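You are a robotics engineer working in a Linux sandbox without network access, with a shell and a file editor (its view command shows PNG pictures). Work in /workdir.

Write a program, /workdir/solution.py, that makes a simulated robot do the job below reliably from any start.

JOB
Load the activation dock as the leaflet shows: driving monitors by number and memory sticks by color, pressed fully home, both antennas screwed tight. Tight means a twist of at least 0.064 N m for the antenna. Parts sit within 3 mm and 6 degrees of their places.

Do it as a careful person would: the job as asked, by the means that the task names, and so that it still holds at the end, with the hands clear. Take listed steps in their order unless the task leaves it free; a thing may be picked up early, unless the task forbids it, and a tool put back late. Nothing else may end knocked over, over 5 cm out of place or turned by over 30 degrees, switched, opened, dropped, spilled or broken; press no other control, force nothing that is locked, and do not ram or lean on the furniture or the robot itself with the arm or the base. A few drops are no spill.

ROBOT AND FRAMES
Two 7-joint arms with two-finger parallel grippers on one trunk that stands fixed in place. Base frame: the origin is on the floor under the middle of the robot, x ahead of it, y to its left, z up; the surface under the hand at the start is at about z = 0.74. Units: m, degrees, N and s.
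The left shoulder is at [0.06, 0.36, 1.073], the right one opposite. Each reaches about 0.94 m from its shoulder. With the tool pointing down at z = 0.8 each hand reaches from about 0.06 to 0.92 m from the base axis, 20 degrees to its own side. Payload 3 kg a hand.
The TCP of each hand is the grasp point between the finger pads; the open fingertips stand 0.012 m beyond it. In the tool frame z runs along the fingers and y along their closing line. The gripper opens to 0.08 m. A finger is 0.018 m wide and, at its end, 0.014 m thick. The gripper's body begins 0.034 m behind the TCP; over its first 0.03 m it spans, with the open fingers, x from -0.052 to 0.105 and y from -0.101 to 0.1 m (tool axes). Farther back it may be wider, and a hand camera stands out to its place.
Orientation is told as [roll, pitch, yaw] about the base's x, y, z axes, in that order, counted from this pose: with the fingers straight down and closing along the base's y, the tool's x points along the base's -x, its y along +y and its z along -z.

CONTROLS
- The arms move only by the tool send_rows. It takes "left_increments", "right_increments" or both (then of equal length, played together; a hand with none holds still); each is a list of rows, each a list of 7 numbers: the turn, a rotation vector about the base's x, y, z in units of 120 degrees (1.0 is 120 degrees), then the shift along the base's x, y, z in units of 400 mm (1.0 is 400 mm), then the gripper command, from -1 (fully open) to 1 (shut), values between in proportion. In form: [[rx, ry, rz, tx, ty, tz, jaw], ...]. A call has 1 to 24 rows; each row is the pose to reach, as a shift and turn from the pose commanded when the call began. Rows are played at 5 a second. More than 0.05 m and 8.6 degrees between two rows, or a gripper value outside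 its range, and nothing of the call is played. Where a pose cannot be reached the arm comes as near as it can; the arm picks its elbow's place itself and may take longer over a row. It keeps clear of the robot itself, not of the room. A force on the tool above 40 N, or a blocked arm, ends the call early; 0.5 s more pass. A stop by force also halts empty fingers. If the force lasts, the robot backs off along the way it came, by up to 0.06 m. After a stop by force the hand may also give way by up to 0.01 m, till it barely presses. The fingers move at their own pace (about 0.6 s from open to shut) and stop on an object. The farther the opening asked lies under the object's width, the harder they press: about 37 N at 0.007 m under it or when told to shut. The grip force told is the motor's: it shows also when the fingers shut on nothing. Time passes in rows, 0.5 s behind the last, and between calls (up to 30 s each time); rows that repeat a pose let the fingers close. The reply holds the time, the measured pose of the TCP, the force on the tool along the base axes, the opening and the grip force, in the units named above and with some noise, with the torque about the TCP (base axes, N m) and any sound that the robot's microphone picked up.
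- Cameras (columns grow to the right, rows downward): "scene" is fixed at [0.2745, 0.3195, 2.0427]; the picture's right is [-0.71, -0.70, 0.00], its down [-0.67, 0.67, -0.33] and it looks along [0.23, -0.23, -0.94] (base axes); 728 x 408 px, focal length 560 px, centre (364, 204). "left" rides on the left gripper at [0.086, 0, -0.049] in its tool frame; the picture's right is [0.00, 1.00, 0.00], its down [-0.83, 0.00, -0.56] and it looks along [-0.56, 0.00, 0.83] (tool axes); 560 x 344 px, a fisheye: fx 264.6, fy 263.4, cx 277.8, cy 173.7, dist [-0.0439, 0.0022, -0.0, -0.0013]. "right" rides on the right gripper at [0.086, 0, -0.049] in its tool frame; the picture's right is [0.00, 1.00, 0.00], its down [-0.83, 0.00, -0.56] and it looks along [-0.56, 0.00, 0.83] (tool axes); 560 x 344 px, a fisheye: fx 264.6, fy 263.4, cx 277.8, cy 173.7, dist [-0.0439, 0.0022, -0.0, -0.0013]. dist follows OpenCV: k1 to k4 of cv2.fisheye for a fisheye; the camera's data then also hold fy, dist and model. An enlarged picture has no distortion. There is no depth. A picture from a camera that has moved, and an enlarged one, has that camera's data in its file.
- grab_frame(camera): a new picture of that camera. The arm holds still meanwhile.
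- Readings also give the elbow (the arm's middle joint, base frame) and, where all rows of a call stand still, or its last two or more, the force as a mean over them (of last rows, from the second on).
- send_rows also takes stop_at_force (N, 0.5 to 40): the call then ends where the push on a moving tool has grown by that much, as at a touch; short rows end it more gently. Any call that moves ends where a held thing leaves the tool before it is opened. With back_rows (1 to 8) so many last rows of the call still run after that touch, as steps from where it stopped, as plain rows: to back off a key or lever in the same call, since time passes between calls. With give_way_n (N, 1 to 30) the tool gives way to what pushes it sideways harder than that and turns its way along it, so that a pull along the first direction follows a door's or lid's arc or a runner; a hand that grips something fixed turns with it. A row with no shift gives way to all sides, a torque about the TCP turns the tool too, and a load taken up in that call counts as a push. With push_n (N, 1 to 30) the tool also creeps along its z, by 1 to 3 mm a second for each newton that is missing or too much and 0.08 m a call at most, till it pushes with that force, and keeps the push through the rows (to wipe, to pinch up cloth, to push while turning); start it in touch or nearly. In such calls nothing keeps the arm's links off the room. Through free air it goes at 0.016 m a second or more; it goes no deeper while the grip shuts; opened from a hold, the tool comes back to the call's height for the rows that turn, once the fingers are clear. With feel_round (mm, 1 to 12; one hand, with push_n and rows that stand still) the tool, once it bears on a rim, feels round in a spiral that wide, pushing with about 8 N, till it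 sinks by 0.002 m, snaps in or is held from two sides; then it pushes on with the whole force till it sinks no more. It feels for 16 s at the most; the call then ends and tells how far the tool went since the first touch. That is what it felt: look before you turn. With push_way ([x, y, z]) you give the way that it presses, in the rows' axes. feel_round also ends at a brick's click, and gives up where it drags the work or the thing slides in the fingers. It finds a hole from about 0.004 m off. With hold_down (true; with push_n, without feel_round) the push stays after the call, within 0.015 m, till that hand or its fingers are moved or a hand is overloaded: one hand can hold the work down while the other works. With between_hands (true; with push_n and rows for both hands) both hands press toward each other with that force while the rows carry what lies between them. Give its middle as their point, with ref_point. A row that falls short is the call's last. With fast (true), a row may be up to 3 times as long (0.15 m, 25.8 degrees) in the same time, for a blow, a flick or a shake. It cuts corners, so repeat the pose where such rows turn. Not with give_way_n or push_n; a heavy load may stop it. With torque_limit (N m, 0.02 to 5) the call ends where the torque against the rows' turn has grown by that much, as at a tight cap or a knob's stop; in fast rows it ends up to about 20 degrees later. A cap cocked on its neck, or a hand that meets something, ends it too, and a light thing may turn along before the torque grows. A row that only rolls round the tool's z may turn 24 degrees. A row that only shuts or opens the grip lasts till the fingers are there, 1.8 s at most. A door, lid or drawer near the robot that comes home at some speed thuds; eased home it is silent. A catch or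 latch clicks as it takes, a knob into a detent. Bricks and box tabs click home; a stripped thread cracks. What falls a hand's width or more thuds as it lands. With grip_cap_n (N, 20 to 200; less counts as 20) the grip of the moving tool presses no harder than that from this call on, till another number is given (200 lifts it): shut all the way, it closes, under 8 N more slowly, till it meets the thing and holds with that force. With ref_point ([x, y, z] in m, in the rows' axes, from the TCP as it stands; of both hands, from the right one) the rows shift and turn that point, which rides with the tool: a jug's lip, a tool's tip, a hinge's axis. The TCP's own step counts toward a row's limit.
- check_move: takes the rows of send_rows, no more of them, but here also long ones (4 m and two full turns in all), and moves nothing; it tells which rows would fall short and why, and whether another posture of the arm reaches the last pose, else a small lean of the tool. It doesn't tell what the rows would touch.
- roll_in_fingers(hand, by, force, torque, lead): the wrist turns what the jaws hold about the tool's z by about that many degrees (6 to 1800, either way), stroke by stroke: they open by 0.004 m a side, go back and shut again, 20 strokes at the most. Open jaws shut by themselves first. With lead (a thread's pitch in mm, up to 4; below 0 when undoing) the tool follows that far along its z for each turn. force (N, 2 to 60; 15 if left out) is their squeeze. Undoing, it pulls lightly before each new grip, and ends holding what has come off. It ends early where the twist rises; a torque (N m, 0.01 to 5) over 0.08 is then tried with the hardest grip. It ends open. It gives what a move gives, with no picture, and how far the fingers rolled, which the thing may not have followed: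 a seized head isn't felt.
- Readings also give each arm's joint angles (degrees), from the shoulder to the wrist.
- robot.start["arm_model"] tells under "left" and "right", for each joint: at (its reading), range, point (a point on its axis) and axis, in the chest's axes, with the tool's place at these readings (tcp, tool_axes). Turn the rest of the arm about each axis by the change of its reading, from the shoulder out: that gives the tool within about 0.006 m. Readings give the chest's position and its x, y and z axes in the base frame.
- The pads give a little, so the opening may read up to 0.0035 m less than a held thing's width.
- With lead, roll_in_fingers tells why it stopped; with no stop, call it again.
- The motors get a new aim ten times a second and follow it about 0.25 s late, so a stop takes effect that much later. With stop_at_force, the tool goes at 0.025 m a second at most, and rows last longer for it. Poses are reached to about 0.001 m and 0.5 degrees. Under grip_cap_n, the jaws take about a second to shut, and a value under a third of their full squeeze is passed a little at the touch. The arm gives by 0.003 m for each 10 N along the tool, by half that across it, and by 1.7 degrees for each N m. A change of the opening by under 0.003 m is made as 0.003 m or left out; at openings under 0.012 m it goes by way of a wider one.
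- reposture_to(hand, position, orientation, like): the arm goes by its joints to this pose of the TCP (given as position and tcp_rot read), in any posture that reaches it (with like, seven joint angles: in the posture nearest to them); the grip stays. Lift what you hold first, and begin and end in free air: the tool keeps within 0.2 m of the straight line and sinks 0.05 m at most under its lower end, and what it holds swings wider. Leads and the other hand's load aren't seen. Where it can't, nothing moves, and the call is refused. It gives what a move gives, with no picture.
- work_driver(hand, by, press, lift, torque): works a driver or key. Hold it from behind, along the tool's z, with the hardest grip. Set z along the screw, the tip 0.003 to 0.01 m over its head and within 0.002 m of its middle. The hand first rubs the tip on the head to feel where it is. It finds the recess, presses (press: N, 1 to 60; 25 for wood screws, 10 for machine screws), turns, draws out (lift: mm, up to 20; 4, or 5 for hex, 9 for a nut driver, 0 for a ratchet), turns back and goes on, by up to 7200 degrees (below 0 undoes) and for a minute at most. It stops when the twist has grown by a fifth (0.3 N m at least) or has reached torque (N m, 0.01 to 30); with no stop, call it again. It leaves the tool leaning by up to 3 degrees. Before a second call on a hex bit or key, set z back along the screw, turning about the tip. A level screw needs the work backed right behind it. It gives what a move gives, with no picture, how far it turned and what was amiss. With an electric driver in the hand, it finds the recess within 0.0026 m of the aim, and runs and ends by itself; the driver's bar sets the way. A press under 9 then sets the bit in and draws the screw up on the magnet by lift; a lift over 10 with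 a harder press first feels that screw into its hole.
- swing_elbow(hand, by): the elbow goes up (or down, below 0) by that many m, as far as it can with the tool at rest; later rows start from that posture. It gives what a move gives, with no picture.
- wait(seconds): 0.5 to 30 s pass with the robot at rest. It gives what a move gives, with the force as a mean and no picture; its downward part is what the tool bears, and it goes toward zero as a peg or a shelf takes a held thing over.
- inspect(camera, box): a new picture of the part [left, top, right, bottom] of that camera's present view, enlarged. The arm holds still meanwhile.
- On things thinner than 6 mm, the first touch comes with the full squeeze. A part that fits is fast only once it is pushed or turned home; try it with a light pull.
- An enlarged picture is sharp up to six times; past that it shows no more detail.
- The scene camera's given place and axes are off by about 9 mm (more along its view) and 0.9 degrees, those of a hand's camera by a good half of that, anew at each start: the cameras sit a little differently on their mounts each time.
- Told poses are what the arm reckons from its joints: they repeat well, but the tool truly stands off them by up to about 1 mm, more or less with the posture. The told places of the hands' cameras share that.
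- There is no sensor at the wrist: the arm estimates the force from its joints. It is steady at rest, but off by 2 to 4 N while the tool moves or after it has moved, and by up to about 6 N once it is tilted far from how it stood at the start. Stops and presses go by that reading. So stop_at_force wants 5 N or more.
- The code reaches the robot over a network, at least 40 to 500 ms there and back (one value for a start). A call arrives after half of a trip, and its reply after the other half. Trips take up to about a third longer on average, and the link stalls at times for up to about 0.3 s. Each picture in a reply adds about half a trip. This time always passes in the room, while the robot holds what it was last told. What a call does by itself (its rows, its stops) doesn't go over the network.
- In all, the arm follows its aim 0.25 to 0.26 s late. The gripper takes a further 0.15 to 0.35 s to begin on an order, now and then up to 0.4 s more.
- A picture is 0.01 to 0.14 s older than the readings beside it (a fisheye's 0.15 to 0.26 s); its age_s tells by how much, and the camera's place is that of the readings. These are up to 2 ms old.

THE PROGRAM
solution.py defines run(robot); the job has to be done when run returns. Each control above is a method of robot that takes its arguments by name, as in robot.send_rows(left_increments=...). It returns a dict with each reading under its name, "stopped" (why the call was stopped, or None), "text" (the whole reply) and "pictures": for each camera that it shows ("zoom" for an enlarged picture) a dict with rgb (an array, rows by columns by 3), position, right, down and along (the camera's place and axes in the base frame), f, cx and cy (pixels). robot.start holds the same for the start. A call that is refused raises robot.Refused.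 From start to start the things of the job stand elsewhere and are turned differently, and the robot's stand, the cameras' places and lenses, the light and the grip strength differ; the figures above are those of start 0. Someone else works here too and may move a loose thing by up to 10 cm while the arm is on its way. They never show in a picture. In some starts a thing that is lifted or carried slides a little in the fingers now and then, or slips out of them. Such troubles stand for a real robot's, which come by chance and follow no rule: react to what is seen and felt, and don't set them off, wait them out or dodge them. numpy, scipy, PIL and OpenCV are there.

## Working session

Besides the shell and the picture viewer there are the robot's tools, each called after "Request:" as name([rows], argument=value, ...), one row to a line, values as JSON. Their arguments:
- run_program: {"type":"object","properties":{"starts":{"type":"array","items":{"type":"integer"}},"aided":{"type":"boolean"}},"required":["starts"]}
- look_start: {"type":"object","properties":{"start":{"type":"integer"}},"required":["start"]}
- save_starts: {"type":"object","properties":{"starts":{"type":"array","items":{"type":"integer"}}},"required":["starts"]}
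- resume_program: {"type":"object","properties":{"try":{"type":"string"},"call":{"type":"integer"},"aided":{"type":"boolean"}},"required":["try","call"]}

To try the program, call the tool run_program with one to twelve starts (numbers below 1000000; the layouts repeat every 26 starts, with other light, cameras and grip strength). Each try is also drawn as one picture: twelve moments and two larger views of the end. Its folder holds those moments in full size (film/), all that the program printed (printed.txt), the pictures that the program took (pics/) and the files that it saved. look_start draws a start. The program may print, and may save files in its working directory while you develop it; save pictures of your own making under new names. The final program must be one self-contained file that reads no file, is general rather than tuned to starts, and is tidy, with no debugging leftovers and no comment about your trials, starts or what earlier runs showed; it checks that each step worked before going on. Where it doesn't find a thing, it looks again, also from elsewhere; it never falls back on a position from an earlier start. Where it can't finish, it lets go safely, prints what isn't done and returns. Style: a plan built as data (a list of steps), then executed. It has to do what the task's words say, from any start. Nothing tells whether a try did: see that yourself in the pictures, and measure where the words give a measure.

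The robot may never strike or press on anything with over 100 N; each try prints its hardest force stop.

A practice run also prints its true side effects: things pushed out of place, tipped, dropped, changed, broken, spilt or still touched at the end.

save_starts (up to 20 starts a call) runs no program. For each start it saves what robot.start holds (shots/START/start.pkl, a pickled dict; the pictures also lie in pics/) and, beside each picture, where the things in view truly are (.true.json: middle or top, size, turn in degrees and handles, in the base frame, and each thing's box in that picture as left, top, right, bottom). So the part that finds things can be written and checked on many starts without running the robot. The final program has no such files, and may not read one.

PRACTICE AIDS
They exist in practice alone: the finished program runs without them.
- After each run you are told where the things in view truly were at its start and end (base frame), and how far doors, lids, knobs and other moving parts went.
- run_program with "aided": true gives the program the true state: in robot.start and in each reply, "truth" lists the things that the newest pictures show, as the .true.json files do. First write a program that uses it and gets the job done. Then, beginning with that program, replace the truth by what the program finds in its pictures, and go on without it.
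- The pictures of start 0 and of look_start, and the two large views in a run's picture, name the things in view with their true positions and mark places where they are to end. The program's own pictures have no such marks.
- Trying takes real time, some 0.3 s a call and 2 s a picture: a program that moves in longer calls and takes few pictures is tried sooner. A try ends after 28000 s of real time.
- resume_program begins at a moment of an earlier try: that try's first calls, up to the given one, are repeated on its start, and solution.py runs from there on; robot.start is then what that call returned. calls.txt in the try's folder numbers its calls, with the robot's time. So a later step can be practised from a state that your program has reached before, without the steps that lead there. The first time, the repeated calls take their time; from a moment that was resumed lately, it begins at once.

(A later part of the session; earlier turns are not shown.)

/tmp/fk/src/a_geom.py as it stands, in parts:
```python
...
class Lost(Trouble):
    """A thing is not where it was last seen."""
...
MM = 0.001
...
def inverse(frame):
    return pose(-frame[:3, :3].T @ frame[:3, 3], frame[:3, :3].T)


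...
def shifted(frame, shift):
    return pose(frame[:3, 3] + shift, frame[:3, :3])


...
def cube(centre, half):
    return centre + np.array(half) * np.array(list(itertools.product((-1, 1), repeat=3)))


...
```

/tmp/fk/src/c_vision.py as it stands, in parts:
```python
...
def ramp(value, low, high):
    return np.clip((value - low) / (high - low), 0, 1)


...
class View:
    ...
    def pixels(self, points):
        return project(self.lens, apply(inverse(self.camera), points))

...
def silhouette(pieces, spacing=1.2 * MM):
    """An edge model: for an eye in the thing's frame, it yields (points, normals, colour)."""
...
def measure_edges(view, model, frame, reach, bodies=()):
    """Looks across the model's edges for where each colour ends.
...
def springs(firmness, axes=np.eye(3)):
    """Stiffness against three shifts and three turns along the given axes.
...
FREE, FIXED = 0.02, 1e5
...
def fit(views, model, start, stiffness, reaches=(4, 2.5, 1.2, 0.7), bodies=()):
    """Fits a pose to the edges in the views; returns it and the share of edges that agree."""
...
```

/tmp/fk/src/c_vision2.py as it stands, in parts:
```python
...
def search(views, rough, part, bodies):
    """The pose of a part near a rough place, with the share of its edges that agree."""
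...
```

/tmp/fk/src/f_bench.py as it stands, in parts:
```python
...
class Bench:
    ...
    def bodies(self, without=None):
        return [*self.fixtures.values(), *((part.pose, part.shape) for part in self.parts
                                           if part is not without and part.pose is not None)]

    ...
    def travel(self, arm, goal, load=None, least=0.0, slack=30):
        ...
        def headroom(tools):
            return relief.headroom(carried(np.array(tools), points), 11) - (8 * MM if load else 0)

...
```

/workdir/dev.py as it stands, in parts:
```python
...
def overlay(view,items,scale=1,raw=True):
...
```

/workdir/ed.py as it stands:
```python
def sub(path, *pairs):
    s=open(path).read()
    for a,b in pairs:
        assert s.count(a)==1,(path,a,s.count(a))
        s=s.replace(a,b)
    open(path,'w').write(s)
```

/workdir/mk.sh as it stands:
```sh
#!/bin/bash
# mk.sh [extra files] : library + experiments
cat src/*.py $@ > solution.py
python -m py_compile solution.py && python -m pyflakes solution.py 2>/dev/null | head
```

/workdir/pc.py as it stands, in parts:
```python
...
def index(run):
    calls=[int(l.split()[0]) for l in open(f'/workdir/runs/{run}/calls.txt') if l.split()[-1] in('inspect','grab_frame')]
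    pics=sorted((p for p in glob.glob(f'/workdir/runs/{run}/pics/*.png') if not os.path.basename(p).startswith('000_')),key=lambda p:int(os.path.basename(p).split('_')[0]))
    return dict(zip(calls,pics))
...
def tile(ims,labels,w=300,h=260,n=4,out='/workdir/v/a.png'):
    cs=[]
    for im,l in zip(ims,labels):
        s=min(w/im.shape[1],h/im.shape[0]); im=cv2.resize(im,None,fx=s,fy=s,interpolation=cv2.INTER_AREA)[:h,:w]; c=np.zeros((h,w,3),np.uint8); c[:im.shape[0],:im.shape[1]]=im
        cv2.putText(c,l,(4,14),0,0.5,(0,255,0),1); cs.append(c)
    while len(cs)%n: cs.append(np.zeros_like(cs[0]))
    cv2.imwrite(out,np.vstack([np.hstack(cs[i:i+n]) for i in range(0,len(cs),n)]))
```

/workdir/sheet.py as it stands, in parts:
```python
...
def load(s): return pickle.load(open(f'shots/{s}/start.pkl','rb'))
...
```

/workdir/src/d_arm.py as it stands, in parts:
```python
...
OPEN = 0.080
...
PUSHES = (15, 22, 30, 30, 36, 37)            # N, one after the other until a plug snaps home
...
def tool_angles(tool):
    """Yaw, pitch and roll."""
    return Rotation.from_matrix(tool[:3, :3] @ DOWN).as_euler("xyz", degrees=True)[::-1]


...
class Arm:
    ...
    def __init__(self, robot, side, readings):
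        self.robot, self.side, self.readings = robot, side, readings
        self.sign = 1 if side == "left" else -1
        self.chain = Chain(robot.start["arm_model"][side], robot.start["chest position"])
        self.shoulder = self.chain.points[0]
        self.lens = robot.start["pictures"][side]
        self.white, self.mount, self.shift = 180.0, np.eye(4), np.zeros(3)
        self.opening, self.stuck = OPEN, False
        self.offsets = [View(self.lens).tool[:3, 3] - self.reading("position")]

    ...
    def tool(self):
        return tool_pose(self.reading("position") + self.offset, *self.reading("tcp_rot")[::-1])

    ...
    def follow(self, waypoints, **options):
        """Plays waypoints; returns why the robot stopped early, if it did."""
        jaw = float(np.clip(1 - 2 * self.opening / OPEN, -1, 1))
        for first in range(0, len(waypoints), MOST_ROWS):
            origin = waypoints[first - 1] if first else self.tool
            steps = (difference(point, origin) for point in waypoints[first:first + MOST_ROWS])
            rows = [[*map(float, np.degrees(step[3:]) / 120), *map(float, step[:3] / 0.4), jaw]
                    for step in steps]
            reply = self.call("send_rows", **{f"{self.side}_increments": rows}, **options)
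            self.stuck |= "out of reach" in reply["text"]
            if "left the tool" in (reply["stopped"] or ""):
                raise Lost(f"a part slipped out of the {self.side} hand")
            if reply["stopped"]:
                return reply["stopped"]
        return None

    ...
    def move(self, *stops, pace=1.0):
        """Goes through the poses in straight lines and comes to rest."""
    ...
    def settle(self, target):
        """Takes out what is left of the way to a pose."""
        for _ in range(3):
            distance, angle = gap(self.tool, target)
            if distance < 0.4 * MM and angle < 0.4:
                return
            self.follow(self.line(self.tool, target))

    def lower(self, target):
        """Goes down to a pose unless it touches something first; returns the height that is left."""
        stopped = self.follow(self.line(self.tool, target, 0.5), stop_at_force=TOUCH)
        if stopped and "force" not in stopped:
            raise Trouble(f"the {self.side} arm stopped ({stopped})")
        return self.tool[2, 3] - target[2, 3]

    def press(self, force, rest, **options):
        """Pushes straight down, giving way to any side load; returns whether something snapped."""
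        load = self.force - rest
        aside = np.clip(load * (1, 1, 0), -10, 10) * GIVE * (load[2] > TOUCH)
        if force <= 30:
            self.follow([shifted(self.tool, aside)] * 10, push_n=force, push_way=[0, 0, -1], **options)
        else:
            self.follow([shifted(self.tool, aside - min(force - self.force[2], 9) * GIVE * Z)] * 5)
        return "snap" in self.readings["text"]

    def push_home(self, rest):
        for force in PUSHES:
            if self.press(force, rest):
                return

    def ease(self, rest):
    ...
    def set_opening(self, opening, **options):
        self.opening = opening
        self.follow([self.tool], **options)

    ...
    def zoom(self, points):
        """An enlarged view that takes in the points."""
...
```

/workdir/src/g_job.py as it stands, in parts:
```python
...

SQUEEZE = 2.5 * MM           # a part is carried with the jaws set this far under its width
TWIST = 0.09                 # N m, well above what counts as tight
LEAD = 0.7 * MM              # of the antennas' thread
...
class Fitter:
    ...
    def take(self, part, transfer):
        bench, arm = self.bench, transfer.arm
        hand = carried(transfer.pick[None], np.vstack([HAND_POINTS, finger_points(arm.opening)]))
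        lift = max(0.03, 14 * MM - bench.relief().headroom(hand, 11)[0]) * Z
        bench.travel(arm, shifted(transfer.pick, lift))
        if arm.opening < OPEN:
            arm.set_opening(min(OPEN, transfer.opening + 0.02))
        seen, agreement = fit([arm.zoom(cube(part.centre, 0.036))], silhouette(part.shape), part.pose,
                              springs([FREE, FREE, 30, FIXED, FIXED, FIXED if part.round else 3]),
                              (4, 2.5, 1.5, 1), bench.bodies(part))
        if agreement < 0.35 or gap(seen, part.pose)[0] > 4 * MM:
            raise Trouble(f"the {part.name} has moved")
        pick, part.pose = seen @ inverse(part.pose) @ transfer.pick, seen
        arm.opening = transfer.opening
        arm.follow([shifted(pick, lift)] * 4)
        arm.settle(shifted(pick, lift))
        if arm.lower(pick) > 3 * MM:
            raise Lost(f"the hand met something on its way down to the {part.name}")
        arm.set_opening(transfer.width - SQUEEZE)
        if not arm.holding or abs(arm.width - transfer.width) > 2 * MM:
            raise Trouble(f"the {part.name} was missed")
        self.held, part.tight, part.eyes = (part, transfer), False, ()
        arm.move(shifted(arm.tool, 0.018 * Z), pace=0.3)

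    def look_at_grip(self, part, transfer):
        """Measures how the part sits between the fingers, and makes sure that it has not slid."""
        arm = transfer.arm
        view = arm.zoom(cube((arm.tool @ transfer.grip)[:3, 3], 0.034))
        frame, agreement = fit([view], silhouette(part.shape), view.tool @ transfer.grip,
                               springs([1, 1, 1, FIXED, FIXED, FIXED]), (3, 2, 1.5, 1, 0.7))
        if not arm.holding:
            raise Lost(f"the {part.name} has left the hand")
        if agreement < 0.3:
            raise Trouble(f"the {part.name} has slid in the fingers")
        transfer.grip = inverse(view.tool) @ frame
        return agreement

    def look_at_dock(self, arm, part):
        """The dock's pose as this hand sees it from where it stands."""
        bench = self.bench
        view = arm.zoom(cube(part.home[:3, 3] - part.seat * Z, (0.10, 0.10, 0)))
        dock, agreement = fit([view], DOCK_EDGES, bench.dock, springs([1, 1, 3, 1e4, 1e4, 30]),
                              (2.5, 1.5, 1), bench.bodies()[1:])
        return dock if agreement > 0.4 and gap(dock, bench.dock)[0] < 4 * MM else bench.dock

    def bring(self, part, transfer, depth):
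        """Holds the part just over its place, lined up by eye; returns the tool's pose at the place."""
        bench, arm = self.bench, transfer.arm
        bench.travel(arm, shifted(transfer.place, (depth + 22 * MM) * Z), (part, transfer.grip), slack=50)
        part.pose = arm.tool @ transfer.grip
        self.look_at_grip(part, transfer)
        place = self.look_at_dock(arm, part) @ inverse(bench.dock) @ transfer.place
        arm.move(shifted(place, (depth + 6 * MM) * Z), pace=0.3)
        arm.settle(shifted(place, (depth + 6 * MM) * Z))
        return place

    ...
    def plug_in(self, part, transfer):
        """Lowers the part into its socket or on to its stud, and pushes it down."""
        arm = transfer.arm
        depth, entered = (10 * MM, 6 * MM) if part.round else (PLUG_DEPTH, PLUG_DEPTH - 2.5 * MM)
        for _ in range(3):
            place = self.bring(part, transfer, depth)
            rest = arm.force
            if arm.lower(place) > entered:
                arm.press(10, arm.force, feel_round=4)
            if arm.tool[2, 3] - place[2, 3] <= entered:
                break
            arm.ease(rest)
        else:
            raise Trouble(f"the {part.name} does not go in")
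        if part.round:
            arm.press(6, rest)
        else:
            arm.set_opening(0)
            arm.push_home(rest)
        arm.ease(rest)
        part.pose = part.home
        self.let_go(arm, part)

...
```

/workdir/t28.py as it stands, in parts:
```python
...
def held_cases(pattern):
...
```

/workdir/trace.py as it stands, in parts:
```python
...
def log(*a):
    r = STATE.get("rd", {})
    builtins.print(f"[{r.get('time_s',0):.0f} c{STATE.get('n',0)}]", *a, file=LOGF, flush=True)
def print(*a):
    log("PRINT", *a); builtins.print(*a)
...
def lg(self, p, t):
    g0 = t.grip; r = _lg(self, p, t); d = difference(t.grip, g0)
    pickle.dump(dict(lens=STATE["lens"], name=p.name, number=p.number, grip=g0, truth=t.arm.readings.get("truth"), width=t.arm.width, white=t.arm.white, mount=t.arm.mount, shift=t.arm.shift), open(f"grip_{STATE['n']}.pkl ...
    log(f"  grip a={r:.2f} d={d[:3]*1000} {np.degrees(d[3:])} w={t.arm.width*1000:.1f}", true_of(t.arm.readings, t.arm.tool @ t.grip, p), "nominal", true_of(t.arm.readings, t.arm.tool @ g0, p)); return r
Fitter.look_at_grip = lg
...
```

```bash
cd /workdir; cat >> src/c_vision2.py <<'E'


def slid_pose(view, part, expected, ways, bodies):
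    """The pose of a held part, which may have slid from the expected one along one of the ways."""
    model = silhouette(part.shape)

    def support(way, distance):
        _, normals, offsets, weights = measure_edges(view, model, shifted(expected, distance * way),
                                                     2.5 * MM, bodies)
        say = np.abs(normals @ way) + 0.02
        agree = weights * ramp(np.abs(offsets), 2 * MM, 0.5 * MM)
        return say @ agree / (say.sum() + 1) + 0.2 * (distance == 0)

    way, distance = max(itertools.product(ways, np.arange(0, 36, 1.5) * MM), key=lambda slide: support(*slide))
    return fit([view], model, shifted(expected, distance * way), springs([1, 1, 1, FIXED, FIXED, FIXED]),
               (2.5, 1.5, 1, 0.7), bodies)[0]
E
cat > t34.py <<'E'
from t28 import *
n=0;E=[]
for pat in sys.argv[1:]:
  for run,k,b,part,v,g,slid,l in held_cases(pat):
    if run=='022_start7': continue
    e=v.tool@g; f=slid_pose(v,part,e,[-Z],b.bodies(part)); d=(f[:3,3]-e[:3,3])/MM; n+=1
    m=re.search(r'nominal err=\[(.*?)\]',l); t=np.array(m[1].split(),float) if m else None
    if np.linalg.norm(d)>1.5 or slid or (t is not None and abs(t[2])>3.5): print(run,k,part.name,d.round(1),t,'pitch %.0f'%tool_angles(v.tool)[1],flush=True)
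print(n)
E
OMP_NUM_THREADS=1 python t34.py '022*' > /tmp/f1.txt 2>&1 & OMP_NUM_THREADS=1 python t34.py '024*'; wait; cat /tmp/f1.txt
```

```text
024_start53 543 pink stick [0. 0. 0.] None pitch 32
024_start55 597 pink stick [0. 0. 0.] None pitch 24
024_start58 527 pink stick [  0.1   0.1 -19.6] [ 1.4 -1.6 19.9] pitch -8
024_start59 404 purple stick [0. 0. 0.] None pitch 32
024_start73 520 right antenna [  0.3   0.3 -16.4] None pitch -0
024_start75 484 purple stick [0. 0. 0.] None pitch 32
024_start77 435 left antenna [  0.   -0.1 -19.4] None pitch -0
122
022_start12 213 monitor 3 [-0.3  0.1 -1.7] [-1.   0.8  0.6] pitch 24
022_start20 809 purple stick [-0.2  0.  -8.5] [ 4.7 -0.6  6.9] pitch 1
022_start3 510 left antenna [ -0.1   0.1 -25.5] [1.  0.9 0.4] pitch 15
022_start6 414 monitor 6 [ 0.1  0.6 -1.5] [ 0.8 -0.5  2.1] pitch 0
022_start9 149 monitor 2 [-0.2  0.  -4.5] [1.1 0.3 4.5] pitch 0
022_start9 529 pink stick [ 0.1 -0.  -0. ] [ -1.8   1.  -11.9] pitch -36
158
```

```bash
cd /workdir; cat > t35.py <<'E'
from t28 import *
ims=[];L=[]
for run,k,b,part,v,g,slid,l in held_cases('022_start3'):
    if k==510:
      for s in (0,25.5):
        f=shifted(v.tool@g,-s*MM*Z); p,n,o,w=measure_edges(v,silhouette(part.shape),f,2.5*MM,b.bodies(part))
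        im=overlay(v,[(f,part.shape)]); w=w*ramp(np.abs(o),2*MM,0.5*MM); say=np.abs(n@Z)+0.02; print(say@w,say.sum(),len(w))
        for q,ww in zip(v.pixels(p),w): cv2.circle(im,tuple(int(c) for c in q),2,(0,int(255*ww),int(255*(1-ww))),-1)
        ims.append(im); L.append(str(s))
tile(ims,L,w=500,h=500,n=2)
E
python t35.py
```

```text
0.027936082294892355 10.074402289703283 44
3.649499610465249 16.518096593377336 77
```

View /workdir/v/a.png

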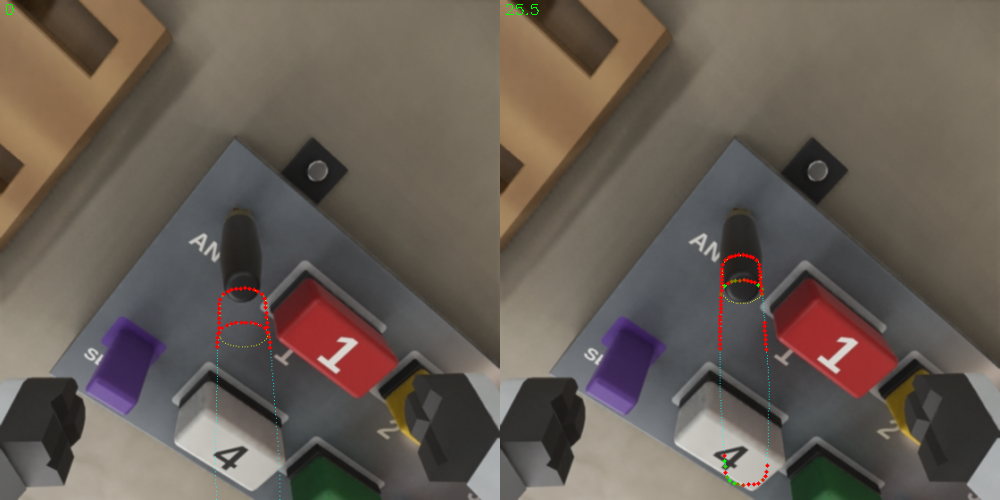

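```bash
cd /workdir; python - <<'E'
from ed import sub
s=open('src/g_job.py').read()
a=s.index('    def look_at_grip('); b=s.index('    def look_at_dock(')
s=s[:a]+'''    def look_at_grip(self, part, transfer):
        """Measures how the part sits between the fingers; it may have slid down on the way."""
        arm = transfer.arm
        view = arm.zoom(cube((arm.tool @ transfer.grip)[:3, 3], 0.036))
        if not arm.holding:
            raise Lost(f"the {part.name} has left the hand")
        downs = (-Z, view.tool[:3, :3] @ -transfer.pick[2, :3])
        part.pose = slid_pose(view, part, view.tool @ transfer.grip, downs, self.bench.bodies(part))
        transfer.grip = inverse(view.tool) @ part.pose

'''+s[b:]
open('src/g_job.py','w').write(s)
sub('src/g_job.py',
('''SQUEEZE = 2.5 * MM           # a part is carried with the jaws set this far under its width
''',''),
('''        arm.set_opening(transfer.width - SQUEEZE)
        if not arm.holding or abs(arm.width - transfer.width) > 2 * MM:''','''        arm.set_opening(0)
        if not (arm.holding and -4 * MM < arm.width - transfer.width < 2 * MM):'''),
('''(depth + 22 * MM) * Z), (part, transfer.grip), slack=50)
        part.pose = arm.tool @ transfer.grip
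''','''(depth + 28 * MM) * Z), (part, transfer.grip), slack=50)
'''),
('''        arm.move(shifted(place, (depth + 6 * MM) * Z), pace=0.3)
        arm.settle(shifted(place, (depth + 6 * MM) * Z))
        return place''','''        arm.move(shifted(place, (depth + 8 * MM) * Z), pace=0.3)
        arm.settle(shifted(place, (depth + 8 * MM) * Z))
        return place'''),
('''        for _ in range(3):
            place = self.bring(part, transfer, depth)
''','''        arm.snapped = False
        for _ in range(3):
            place = self.bring(part, transfer, depth)
'''),
('''            if arm.tool[2, 3] - place[2, 3] <= entered:''','''            if arm.snapped or arm.tool[2, 3] - place[2, 3] <= entered:'''),
('''        else:
            arm.set_opening(0)
            arm.push_home(rest)''','''        else:
            arm.push_home(rest)'''),
('''        rest = arm.force
        arm.lower(shifted(tool, -2 * MM * Z))''','''        rest, arm.snapped = arm.force, False
        arm.lower(shifted(tool, -2 * MM * Z))'''))
sub('src/d_arm.py',
('''        self.opening, self.stuck = OPEN, False''','''        self.opening, self.stuck, self.snapped = OPEN, False, False'''),
('''            self.stuck |= "out of reach" in reply["text"]
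''','''            self.stuck |= "out of reach" in reply["text"]
            self.snapped |= "snap" in reply["text"]
'''),
('''giving way to any side load; returns whether something snapped."""''','''giving way to any side load."""'''),
('''        return "snap" in self.readings["text"]
''',''),
('''        for force in PUSHES:
            if self.press(force, rest):
                return
''','''        """Pushes harder and harder until the plug is heard to snap home."""
        for force in PUSHES:
            if not self.snapped:
                self.press(force, rest)
'''))
sub('src/f_bench.py',('(8 * MM if load else 0)','(14 * MM if load else 0)'))
sub('trace.py',('log(f"  grip a={r:.2f} d=','log(f"  grip a=1 d='))
E
for s in 53 54 55 72 73 75; do echo == $s; W=175 ./sh.sh 024_start$s | sed 's/survey fix4/survey/' | grep -B3 -A3 "has moved\|not where\|no way there" | grep -v "ease\|^--" | head -${N:-16}; done
```

```text
== 53
[224 c124] examine monitor 2 l a=0.99 [797.9 161.7 767.8] err=[-1.1 -0.3 -0.2] tilt=0.0/0 misfit=[219.3 -14.2 178. ] 
[224 c124] choose l c=6.3 w=24/38 pick=[-91.9 24. ] place=[90.1 24. ] goal=[764.9 -55.1 782. ] at=[ 3. 0. 14.5] 
[233 c130] l low p=[797.6 164.9 782.8] ang=[-91.6 24. 0.1] F=[ 1.1 0.2 -0.7] w=37.7 
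[238 c135] REFUSED reposture_to was refused: it found no way there; nothing moved
[240 c137] REFUSED reposture_to was refused: it found no way there; nothing moved
[241 c138] SHORT l p=[ 795.7 164. 1049.2] ang=[-91.8 24. -0.1] F=[ 1.5 1.5 -0.7] w=23.9 [ 23.5 60.6 -7.7 28.2 -16.3 98.6 -74. ]
[241 c139] REFUSED reposture_to was refused: it found no way there; nothing moved
[242 c140] PRINT the left arm finds no way there
[246 c141] hop l p=[541.3 204.7 899.5] ang=[-119.7 24.2 0.1] F=[ 2. 0.1 -1. ] w=23.9 dq [ 1. 0. -2. 0. -0. -0. 0.]
[250 c143] l low p=[542. 204.2 774.8] ang=[-120.4 23.9 -0.3] F=[0.8 1.7 3.1] w=23.9 
[263 c150] examine monitor 2 l a=0.93 [540.2 201.2 760. ] err=[-0.8 0.2 0. ] tilt=0.0/0 misfit=[340.8 -22. 149.7] 
[400 c226] hop l p=[559.1 -95.5 900.4] ang=[ 0. -12. -0.2] F=[ 0.8 0.1 -1.7] w=80.1 dq [-0. -0. 0. 0. 0. -0. -0.]
[401 c228] examine monitor 3 l a=0.90 [562.2 -95.3 760. ] err=[-0.8 -0.3 -0. ] tilt=0.0/0 misfit=[205. -22. 149.5] 
[401 c228] choose r c=0.9 w=24/38 pick=[-59.4 0. ] place=[90.1 0. ] goal=[ 765. -125.1 782. ] at=[-0. -0. 8.5] 
[411 c231] PRINT the monitor 3 has moved
[421 c237] hop r p=[567.4 -86.9 900. ] ang=[59.8 0.1 0.2] F=[-0.5 0.9 0. ] w=80.1 dq [-1. 0. 1. -0. -0. 0. 0.]
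== 54
[150 c69] l low p=[495.8 -9.3 757.9] ang=[-119.9 -32. -0.1] F=[-0.1 -0.3 -0.9] w=60.0 
[159 c73] l low p=[508.7 39.1 767. ] ang=[-120.1 58. -0. ] F=[-0.6 0.8 0.8] w=46.0 
[167 c78] hop l p=[516. 19. 950.7] ang=[-80.3 15.2 -0.1] F=[-0.4 0.9 0.2] w=61.9 dq [-1. 0. 1. -0. -1. 0. 0.]
[175 c83] PRINT the monitor 1 is not where it was
[235 c113] survey monitor 1:[480, 124, 759]l1 monitor 2:[790, 261, 767]l0 monitor 3:[787, 33, 750]l84 monitor 4:[579, 229, 752]l90 monitor 5:[726, 258, 767]l3 monitor 6:[
[244 c114] hop r p=[480.5 121.3 900.5] ang=[ 99.9 -12. 0.1] F=[ 0.4 0.3 -0.1] w=80.0 dq [ 0. 0. -0. -0. 0. 0. -0.]
[249 c118] examine monitor 1 r a=0.93 [480.5 124.8 760.3] err=[-0.5 0.8 0.3] tilt=0.0/0 misfit=[234.7 -21.7 131.6] 
== 55
[57 c37] calibrate [782. 43.3 774. ] -90.1 shift [-0.4 -2.8 0.1] 
[57 c37] survey monitor 1:[648, -74, 751]l88 monitor 2:[840, 271, 768]l0 monitor 3:[880, -129, 751]l90 monitor 4:[590, 262, 752]l88 monitor 5:[776, 276, 768]l0 monitor 6:
[97 c41] PRINT the monitor 1 is not where it was
[134 c58] hop l p=[622. 303.1 983.7] ang=[15. 15.1 0.1] F=[-1.1 0.3 1.8] w=80.0 dq [-1. 0. 1. -0. -0. 0. 0.]
[158 c71] survey monitor 1:[659, 11, 751]l88 monitor 2:[840, 271, 768]l0 monitor 3:[880, -129, 751]l90 monitor 4:[590, 262, 752]l88 monitor 5:[776, 276, 768]l0 monitor 6:
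[173 c75] hop l p=[649.4 8. 900.2] ang=[-159.9 -0.2 0.2] F=[1. 0.6 4.1] w=80.0 dq [-1. 0. 1. 0. -1. -0. 0.]
== 72
[242 c135] hop l p=[559.4 -45.3 900.5] ang=[ 19.9 -12.1 -0.1] F=[ 2.9 1.1 -3.7] w=80.0 dq [ 0. 0. -0. 0. 0. -0. -0.]
[244 c137] examine monitor 2 l a=0.88 [562.9 -43.4 760.6] err=[-0.1 0.6 0.6] tilt=0.0/0 misfit=[206.6 -21.4 120.2] 
[244 c137] choose r c=2.4 w=24/38 pick=[-30.3 -8. ] place=[90. -8.] goal=[765.7 -3.9 782. ] at=[-0. -0. 8.5] 
[253 c140] PRINT the monitor 2 has moved
[262 c146] hop r p=[567.8 -33.9 899.9] ang=[60.2 0.2 0.1] F=[-1.3 -0.5 -1.6] w=79.5 dq [-2. 0. 2. -0. -1. 0. 0.]
[264 c148] PRINT the monitor 2 is not where it was
[317 c177] survey monitor 2:[565, 53, 752]l88 monitor 3:[833, -236, 750]l90 monitor 4:[576, 119, 752]l87 monitor 5:[789, 197, 752]l90 monitor 6:[639, -237, 767]l0 ple sti
[335 c182] examine monitor 2 l a=0.92 [564.9 53.1 752.2] err=[-0.1 1.1 0.2] tilt=90.0/90 misfit=[208.7 -29.8 128.8] 
[335 c182] choose r c=4.5 w=46/60 pick=[ 75.4 -32. ] place=[120. 58.] goal=[562.7 -3.8 760. ] at=[-0. -6. 14.5] 
[785 c445] examine monitor 6 r a=0.67 [700. -73.5 781.9] err=[ 0. 1.5 -0.1] tilt=0.0/0 misfit=[ 0.5 -0.1 0. ] 
[794 c449] examine purple stick r a=0.83 [ 590.6 -280.6 773.5] err=[-0.4 0.4 0.5] tilt=0.0/0 misfit=[419.2 -13.5 17.7] 
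[794 c449] choose r c=2.5 w=19/33 pick=[162.3 -16. ] place=[ -0. -16.] goal=[699.8 124.2 787. ] at=[ 0. -6. 15.] 
[800 c451] PRINT the purple stick has moved
[808 c457] examine purple stick r a=1.00 [ 590.8 -280.4 773.6] err=[-0.2 0.6 0.6] tilt=0.0/0 misfit=[419. -13.4 15.4] 
[808 c457] choose r c=2.5 w=19/33 pick=[164.6 24. ] place=[180. 24.] goal=[699.8 124.2 787. ] at=[-0. 3. 9.] 
[813 c459] hop r p=[ 587.8 -279.6 900.2] ang=[164.5 24.2 0. ] F=[ 0.8 -1. -1.3] w=80.0 dq [ 5. -0. -5. 0. 1. -1. -1.]
== 73
[1207 c528] examine right antenna r a=0.80 [526.5 -50.8 746.8] err=[ 0.5 0.2 -0.2] tilt=90.0/90 misfit=[215.2 -60.2 90. ] 
[1207 c528] choose r c=3.3 w=13/27 pick=[140.4 44. ] place=[ 89.9 -46. ] goal=[ 725.5 -132.5 807. ] at=[12. 0. 2.] 
[1214 c530] hop r p=[524.6 -49.5 900.2] ang=[140.6 44.1 0.3] F=[ 1.6 -1.4 0.4] w=79.7 dq [-1. -0. 1. 0. -0. 1. 0.]
[1216 c532] PRINT the right antenna has moved
[1229 c538] hop r p=[529.3 -51.9 900.1] ang=[159.9 -12.3 0.1] F=[-0.3 1.3 -1.2] w=79.7 dq [-3. -0. 3. 0. -1. 0. 1.]
[1231 c540] PRINT the right antenna is not where it was
[1285 c563] hop l p=[ 652.4 15.6 1013.6] ang=[-105.1 4.8 -0.1] F=[0.6 0.7 1.2] w=79.7 dq [-1. 0. 1. -0. -0. 0. 0.]
[1301 c571] survey t antenna:[519, -120, 745]l90 
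[1318 c575] examine right antenna l a=0.79 [ 519.2 -119.9 747.1] err=[0.2 1.1 0.1] tilt=90.0/90 misfit=[206.7 -59.9 90. ] 
== 75
[245 c131] hop r p=[ 546.6 -115.1 900. ] ang=[160.1 -12. -0.3] F=[1.4 1.9 1.1] w=79.9 dq [-3. -0. 3. 1. -1. -1. 1.]
[247 c133] examine monitor 2 r a=0.88 [ 544.6 -112.9 760.4] err=[1.6 1.1 0.4] tilt=0.0/0 misfit=[273.3 -21.6 149.9] 
[247 c133] choose l c=2.6 w=46/60 pick=[-30.1 8. ] place=[180. 8.] goal=[766.8 46.2 782. ] at=[-0. -3. 17.5] 
[259 c137] PRINT the monitor 2 has moved
[268 c143] hop l p=[ 546.6 -110.2 900.2] ang=[-120. -11.9 0.1] F=[-0.2 0.6 -1. ] w=79.9 dq [-1. -0. 1. 0. -1. -0. 1.]
[269 c145] PRINT the monitor 2 is not where it was
[276 c149] hop l p=[573.8 306.3 984. ] ang=[14.8 15. -0.2] F=[ 0. -0.8 0.1] w=79.9 dq [ 2. -0. -2. 0. 0. -0. -1.]
[323 c176] survey monitor 2:[520, -21, 759]l2 monitor 3:[838, -190, 767]l4 monitor 4:[570, 111, 759]l1 monitor 5:[664, 286, 767]l4 monitor 6:[628, -11, 759]l2 ple stick:[
[339 c181] examine monitor 2 r a=0.85 [520.9 -20.7 760. ] err=[ 0.9 1.3 -0. ] tilt=0.0/0 misfit=[254.9 -22. 161.7] 
[1354 c699] PRINT a part slipped out of the right hand
[1393 c721] hop l p=[643.9 106.1 984.6] ang=[-74.9 4.9 -0.1] F=[0.2 0.8 0.7] w=79.9 dq [-1. -0. 1. -0. -0. 0. 0.]
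[1405 c729] survey monitor 2:[636, 29, 766]l64 ple stick:[550, 126, 750]l90 t antenna:[658, 9, 761]l129 
[1430 c733] PRINT the right antenna is not where it was
[1474 c757] hop r p=[733.7 45.7 994.2] ang=[-165.1 31.9 -0.3] F=[-0.5 3. -0.3] w=79.9 dq [-0. -0. 0. 1. 0. -0. -0.]
[1482 c763] survey monitor 2:[636, 29, 766]l64 ple stick:[550, 126, 750]l90 t antenna:[596, 286, 755]l51 
[1514 c768] PRINT the right antenna is not where it was
```

```bash
cd /workdir && ls && wc -l src/*.py && ./mk.sh trace.py && python -m py_compile solution.py && echo ok
```

```text
__pycache__
ba.py
body.py
cols.py
data.py
dev.py
docks.json
docks.py
dv.py
ed.py
ex.py
fake.py
fitdims.py
harness.py
kin.py
lib0.py
mk.sh
mont.py
pc.py
pics
resume.py
runs
sh.sh
sheet.py
shots
solution.py
src
start0
state_5.pkl
t1.py
t10.py
t11.py
t12.py
t13.py
t14.py
t15.py
t16.py
t17.py
t18.py
t19.py
t2.py
t20.py
t21.py
t22.py
t23.py
t24.py
t25.py
t26.py
t27.py
t28.py
t29.py
t3.py
t30.py
t31.py
t32.py
t33.py
t34.py
t35.py
t4.py
t5.py
t6.py
t7.py
t8.py
t9.py
tr.py
trace.py
v
  184 src/a_geom.py
  123 src/b_model.py
  344 src/c_vision.py
  258 src/c_vision2.py
  303 src/d_arm.py
  252 src/e_plan.py
  261 src/f_bench.py
  323 src/g_job.py
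 2048 total
ok
```

```bash
cd /workdir && cat src/g_job.py
```

```text
# ---------------------------------------------------------------- handling

TWIST = 0.09                 # N m, well above what counts as tight
LEAD = 0.7 * MM              # of the antennas' thread
PATIENCE = 3000              # s, after which nothing new is begun


def misfit(part):
    """How far a part is from its place: sideways, upwards, and turned (degrees)."""
    offset = part.centre - part.home[:3, 3]
    homes = [part.home] if part.number else spun(part.home, 180)
    angle = (angle_between(part.pose[:3, 2], Z) if part.round
             else min(gap(part.pose, home)[1] for home in homes))
    return np.linalg.norm(offset[:2]), offset[2], angle


def is_started(part):
    """Whether the part stands upright in its socket or on its stud, however deep."""
    aside, above, angle = misfit(part)
    return aside < 3 * MM and above < 9.5 * MM and angle < (6 if part.round else 3.5)


def is_home(part):
    aside, above, angle = misfit(part)
    return aside < 2.8 * MM and abs(above) < 2.2 * MM and angle < 5


class Fitter:
    """Brings parts to their places."""

    def __init__(self, bench):
        self.bench = bench
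        self.held = None      # the part and its transfer
        self.tried = []       # the picks made so far

    def choose(self, part):
        """The best transfer, but rather not one that has been tried before."""
        bench = self.bench

        def cost(transfer):
            gaps = (gap(transfer.pick, pick) for pick in self.tried)
            return transfer.cost + 1.5 * sum(distance < 6 * MM and angle < 12 for distance, angle in gaps)

        transfer = min(routes(part, part.home, bench.arms, bench.relief(part), bench.dock), key=cost, default=None)
        if transfer is None:
            raise Lost(f"there is no way to take the {part.name}")
        self.tried.append(transfer.pick)
        return transfer

    def take(self, part, transfer):
        bench, arm = self.bench, transfer.arm
        hand = carried(transfer.pick[None], np.vstack([HAND_POINTS, finger_points(arm.opening)]))
        lift = max(0.03, 14 * MM - bench.relief().headroom(hand, 11)[0]) * Z
        bench.travel(arm, shifted(transfer.pick, lift))
        if arm.opening < OPEN:
            arm.set_opening(min(OPEN, transfer.opening + 0.02))
        seen, agreement = fit([arm.zoom(cube(part.centre, 0.036))], silhouette(part.shape), part.pose,
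                              springs([FREE, FREE, 30, FIXED, FIXED, FIXED if part.round else 3]),
                              (4, 2.5, 1.5, 1), bench.bodies(part))
        if agreement < 0.35 or gap(seen, part.pose)[0] > 4 * MM:
            raise Trouble(f"the {part.name} has moved")
        pick, part.pose = seen @ inverse(part.pose) @ transfer.pick, seen
        arm.opening = transfer.opening
        arm.follow([shifted(pick, lift)] * 4)
        arm.settle(shifted(pick, lift))
        if arm.lower(pick) > 3 * MM:
            raise Lost(f"the hand met something on its way down to the {part.name}")
        arm.set_opening(0)
        if not (arm.holding and -4 * MM < arm.width - transfer.width < 2 * MM):
            raise Trouble(f"the {part.name} was missed")
        self.held, part.tight, part.eyes = (part, transfer), False, ()
        arm.move(shifted(arm.tool, 0.018 * Z), pace=0.3)

    def look_at_grip(self, part, transfer):
        """Measures how the part sits between the fingers; it may have slid down on the way."""
        arm = transfer.arm
        view = arm.zoom(cube((arm.tool @ transfer.grip)[:3, 3], 0.036))
        if not arm.holding:
            raise Lost(f"the {part.name} has left the hand")
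        downs = (-Z, view.tool[:3, :3] @ -transfer.pick[2, :3])
        part.pose = slid_pose(view, part, view.tool @ transfer.grip, downs, self.bench.bodies(part))
        transfer.grip = inverse(view.tool) @ part.pose

    def look_at_dock(self, arm, part):
        """The dock's pose as this hand sees it from where it stands."""
        bench = self.bench
        view = arm.zoom(cube(part.home[:3, 3] - part.seat * Z, (0.10, 0.10, 0)))
        dock, agreement = fit([view], DOCK_EDGES, bench.dock, springs([1, 1, 3, 1e4, 1e4, 30]),
                              (2.5, 1.5, 1), bench.bodies()[1:])
        return dock if agreement > 0.4 and gap(dock, bench.dock)[0] < 4 * MM else bench.dock

    def bring(self, part, transfer, depth):
        """Holds the part just over its place, lined up by eye; returns the tool's pose at the place."""
        bench, arm = self.bench, transfer.arm
        bench.travel(arm, shifted(transfer.place, (depth + 28 * MM) * Z), (part, transfer.grip), slack=50)
        self.look_at_grip(part, transfer)
        place = self.look_at_dock(arm, part) @ inverse(bench.dock) @ transfer.place
        arm.move(shifted(place, (depth + 8 * MM) * Z), pace=0.3)
        arm.settle(shifted(place, (depth + 8 * MM) * Z))
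        return place

    def let_go(self, arm, part):
        """Opens no wider than there is room for, and rises."""
        _, openings = self.bench.relief(part).crowding(shifted(arm.tool, 2 * MM * Z)[None],
                                                       np.array([arm.width + 1.5 * MM]))
        arm.set_opening(min(OPEN, openings[0]))
        self.held = None
        arm.move(shifted(arm.tool, 0.03 * Z), pace=0.4)

    def set_down(self, part, transfer):
        """Lowers the part until it touches the table, however far it may have slid in the fingers."""
        arm = transfer.arm
        self.bench.travel(arm, shifted(transfer.place, 0.03 * Z), (part, transfer.grip), slack=50)
        arm.lower(shifted(transfer.place, -1.5 * MM * Z))
        part.pose = transfer.goal
        self.let_go(arm, part)

    def plug_in(self, part, transfer):
        """Lowers the part into its socket or on to its stud, and pushes it down."""
        arm = transfer.arm
        depth, entered = (10 * MM, 6 * MM) if part.round else (PLUG_DEPTH, PLUG_DEPTH - 2.5 * MM)
        arm.snapped = False
        for _ in range(3):
            place = self.bring(part, transfer, depth)
            rest = arm.force
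            if arm.lower(place) > entered:
                arm.press(10, arm.force, feel_round=4)
            if arm.snapped or arm.tool[2, 3] - place[2, 3] <= entered:
                break
            arm.ease(rest)
        else:
            raise Trouble(f"the {part.name} does not go in")
        if part.round:
            arm.press(6, rest)
        else:
            arm.push_home(rest)
        arm.ease(rest)
        part.pose = part.home
        self.let_go(arm, part)

    def recover(self):
        """After trouble: a held part is set down where there is room, and the hand is clear."""
        bench, arm = self.bench, self.bench.active
        for attempt in range(3):
            try:
                if self.held and arm.holding and attempt < 2:
                    part, transfer = self.held
                    self.set_down(part, put_aside(part, transfer, bench.relief(part), bench.dock, attempt))
                elif arm:
                    if self.held and arm.holding:
                        arm.lower(shifted(arm.tool, (TABLE - arm.tool[2, 3]) * Z))
                    self.held = None
                    arm.set_opening(min(OPEN, max(arm.opening, arm.width + 8 * MM)))
                    arm.follow(arm.line(arm.tool, raised(arm.tool, 0.87), pace=0.5))
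                return
            except Trouble as trouble:
                print(trouble)

    def press_home(self, part):
        """Presses on a plugged part with the tips of the shut fingers."""
        bench = self.bench
        top = apply(part.pose, (0, 0, part.corners[:, 2].max()))
        tools = np.array([tool_pose((0, 0, 0), yaw, pitch) for yaw in range(-180, 180, 15)
                          for pitch in range(-32, 33, 8)])
        tips = carried(tools, FINGER[0].extremes * (1, 0, 1))
        lowest = tips[..., 2] < tips[..., 2].min(axis=1, keepdims=True) + MM
        tools[:, :3, 3] = top - (tips * lowest[..., None]).sum(axis=1) / lowest.sum(axis=1)[:, None]
        crowding = bench.relief(part).crowding(np.array([shifted(tool, -misfit(part)[1] * Z) for tool in tools]),
                                               np.zeros(len(tools)))[0]
        cost, arm, tool = min(((cost, arm, tool) for arm in bench.arms
                               for cost, tool in zip(effort(arm, tools) + crowding, tools)),
                              key=lambda option: option[0])
        if not np.isfinite(cost):
            raise Trouble(f"there is no way to press on the {part.name}")
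        bench.travel(arm, shifted(tool, 0.02 * Z))
        arm.set_opening(0)
        rest, arm.snapped = arm.force, False
        arm.lower(shifted(tool, -2 * MM * Z))
        arm.push_home(rest)
        arm.ease(rest)
        arm.move(shifted(arm.tool, 0.03 * Z))
        part.pose = part.home

    def stroke_poses(self, part):
        """An arm and the longest run of its poses that turns an antenna clockwise, upright if it can be."""
        relief, best = self.bench.relief(part), (-np.inf, None, None)
        for arm, pitch in itertools.product(self.bench.arms, range(-40, 41, 8)):
            tools = np.array([tool_pose(part.centre + 7 * MM * Z, yaw, pitch) for yaw in range(0, 360, 8)])
            tools = tools[np.argsort(-arm.posture(tools)[3])]
            able = (arm.strain(tools) < 0.75) & (relief.crowding(tools, np.full(len(tools), 0.013))[0] < 1.5)
            runs = [[]]
            for tool, good in zip(tools, able):
                if runs[-1] and not (good and -9 < wrapped(tool_angles(tool)[0] - tool_angles(runs[-1][-1])[0]) < 0):
                    runs.append([])
                if good:
                    runs[-1].append(tool)
            run = max(runs, key=len)
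            worth = min(len(run), 24) - abs(pitch) / 4 + 5 * (pitch == 0) - 3 * arm.strain(tools[able]).max(initial=0)
            if len(run) > 3 and worth > best[0]:
                best = worth, arm, run
        if best[1] is None:
            raise Trouble(f"there is no room to turn the {part.name}")
        return best[1], best[2][max(0, len(best[2]) - MOST_ROWS - 1) // 2:][:MOST_ROWS + 1]

    def stroke(self, arm, run, **options):
        """Grips an antenna at full force, turns it through the run of poses and lets go."""
        arm.move(run[0])
        arm.settle(run[0])
        arm.set_opening(0)
        if not (arm.holding and arm.width < 16 * MM):
            raise Trouble("the antenna was missed")
        rest = arm.force
        arm.follow(run[1:], **options)
        if options:
            arm.ease(rest)
        arm.set_opening(0.026)

    def roll(self, arm, degrees):
        """Rolls an antenna in the fingers; returns whether the twist rose to TWIST twice in a row."""
        risen = False
        while degrees > 30:
            reply = arm.call("roll_in_fingers", hand=arm.side, by=min(degrees, 1800), force=25,
                             torque=TWIST, lead=LEAD / MM)
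            arm.opening, rolled = arm.width, reply["fingers rolled"]
            before, risen = risen, "twist" in (reply["stopped"] or "")
            if before and risen and rolled < 30:
                return True
            degrees -= max(rolled, 30)
        return False

    def screw_on(self, part):
        """Turns an antenna down its thread and well beyond, unless its twist is felt to rise first.

        A leaning hand cannot feel the twist. But the full grip slips only far above what counts as
        tight, so an antenna that was down already is tight once it has had those further turns.
        """
        arm, run = self.stroke_poses(part)
        degrees = 360 * (max(0, misfit(part)[1]) / LEAD + 2.5)
        lift = (part.corners[:, 2].max() + 0.02) * Z
        self.bench.travel(arm, shifted(run[0], lift), slack=12)
        arm.set_opening(0.026)
        arm.settle(shifted(run[0], lift))
        if arm.lower(run[0]) > 3 * MM:
            raise Trouble(f"the hand met something on its way down to the {part.name}")
        self.stroke(arm, run, push_n=5, push_way=[0, 0, -1])
        felt = False
        if tilt(run[0]) < 1:
            arm.move(run[len(run) // 2])
            felt = self.roll(arm, degrees)
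        else:
            for _ in range(int(degrees / 8 / (len(run) - 1))):
                self.stroke(arm, run)
        arm.move(shifted(arm.tool, lift), pace=0.4)
        part.tight, part.pose = felt or is_home(part), part.home

    def install(self, part):
        """Looks at the part and does the next thing it needs, until it is seen to be home."""
        bench, lost, searches, setbacks, pressed = self.bench, False, 0, 0, False
        while setbacks < 9 and searches + lost <= 3 and bench.readings["time_s"] < PATIENCE:
            try:
                if lost:
                    searches += 1
                    bench.done.discard(part)
                    bench.survey()
                bench.examine(part)
                lost = False
                if is_home(part) and (part.tight or not part.round):
                    bench.done.add(part)
                    return
                bench.done.discard(part)
                setbacks += 0.4
                if misfit(part)[0] < 8 * MM and len(part.eyes) == 2 and not is_started(part):
                    continue
                if is_started(part) and part.round:
                    self.screw_on(part)
                elif is_started(part) and not pressed:
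                    pressed = True
                    self.press_home(part)
                else:
                    transfer = self.choose(part)
                    self.take(part, transfer)
                    searches, pressed = 0, False
                    docking = gap(transfer.goal, part.home)[0] < MM
                    (self.plug_in if docking else self.set_down)(part, transfer)
            except Trouble as trouble:
                print(trouble)
                setbacks += 1
                lost = isinstance(trouble, Lost)
                self.recover()


# ---------------------------------------------------------------- the plan

def make_plan():
    """The leaflet's steps in their order: each part with its place on the dock (mm)."""
    colours = ("red", "yellow", "blue", "white", "green", "orange")
    return ([(monitor(number, colour), SOCKETS[number]) for number, colour in enumerate(colours, 1)]
            + [(stick(colour), place) for colour, place in PORTS.items()]
            + [(antenna(f"{side} antenna"), place) for side, place in STUDS.items()])


def run(robot):
    plan = make_plan()
    bench = Bench(robot, [part for part, _ in plan])
    fitter = Fitter(bench)
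    try:
        bench.survey(bench.calibrate())
        while bench.surveys < 3 and (len(bench.fixtures) < 4 or any(part.pose is None for part, _ in plan)):
            bench.survey()
        for part, (x, y) in plan:
            part.home = bench.dock @ pose((x * MM, y * MM, part.seat))
        for part, _ in plan:
            fitter.install(part)
        for part, _ in plan:
            fitter.install(part)
        if bench.active:
            bench.park(bench.active)
    except Trouble as trouble:
        print(trouble)
    missing = [part.name for part, _ in plan if part not in bench.done]
    print("Not done: " + ", ".join(missing) if missing else "The dock is loaded.")
```

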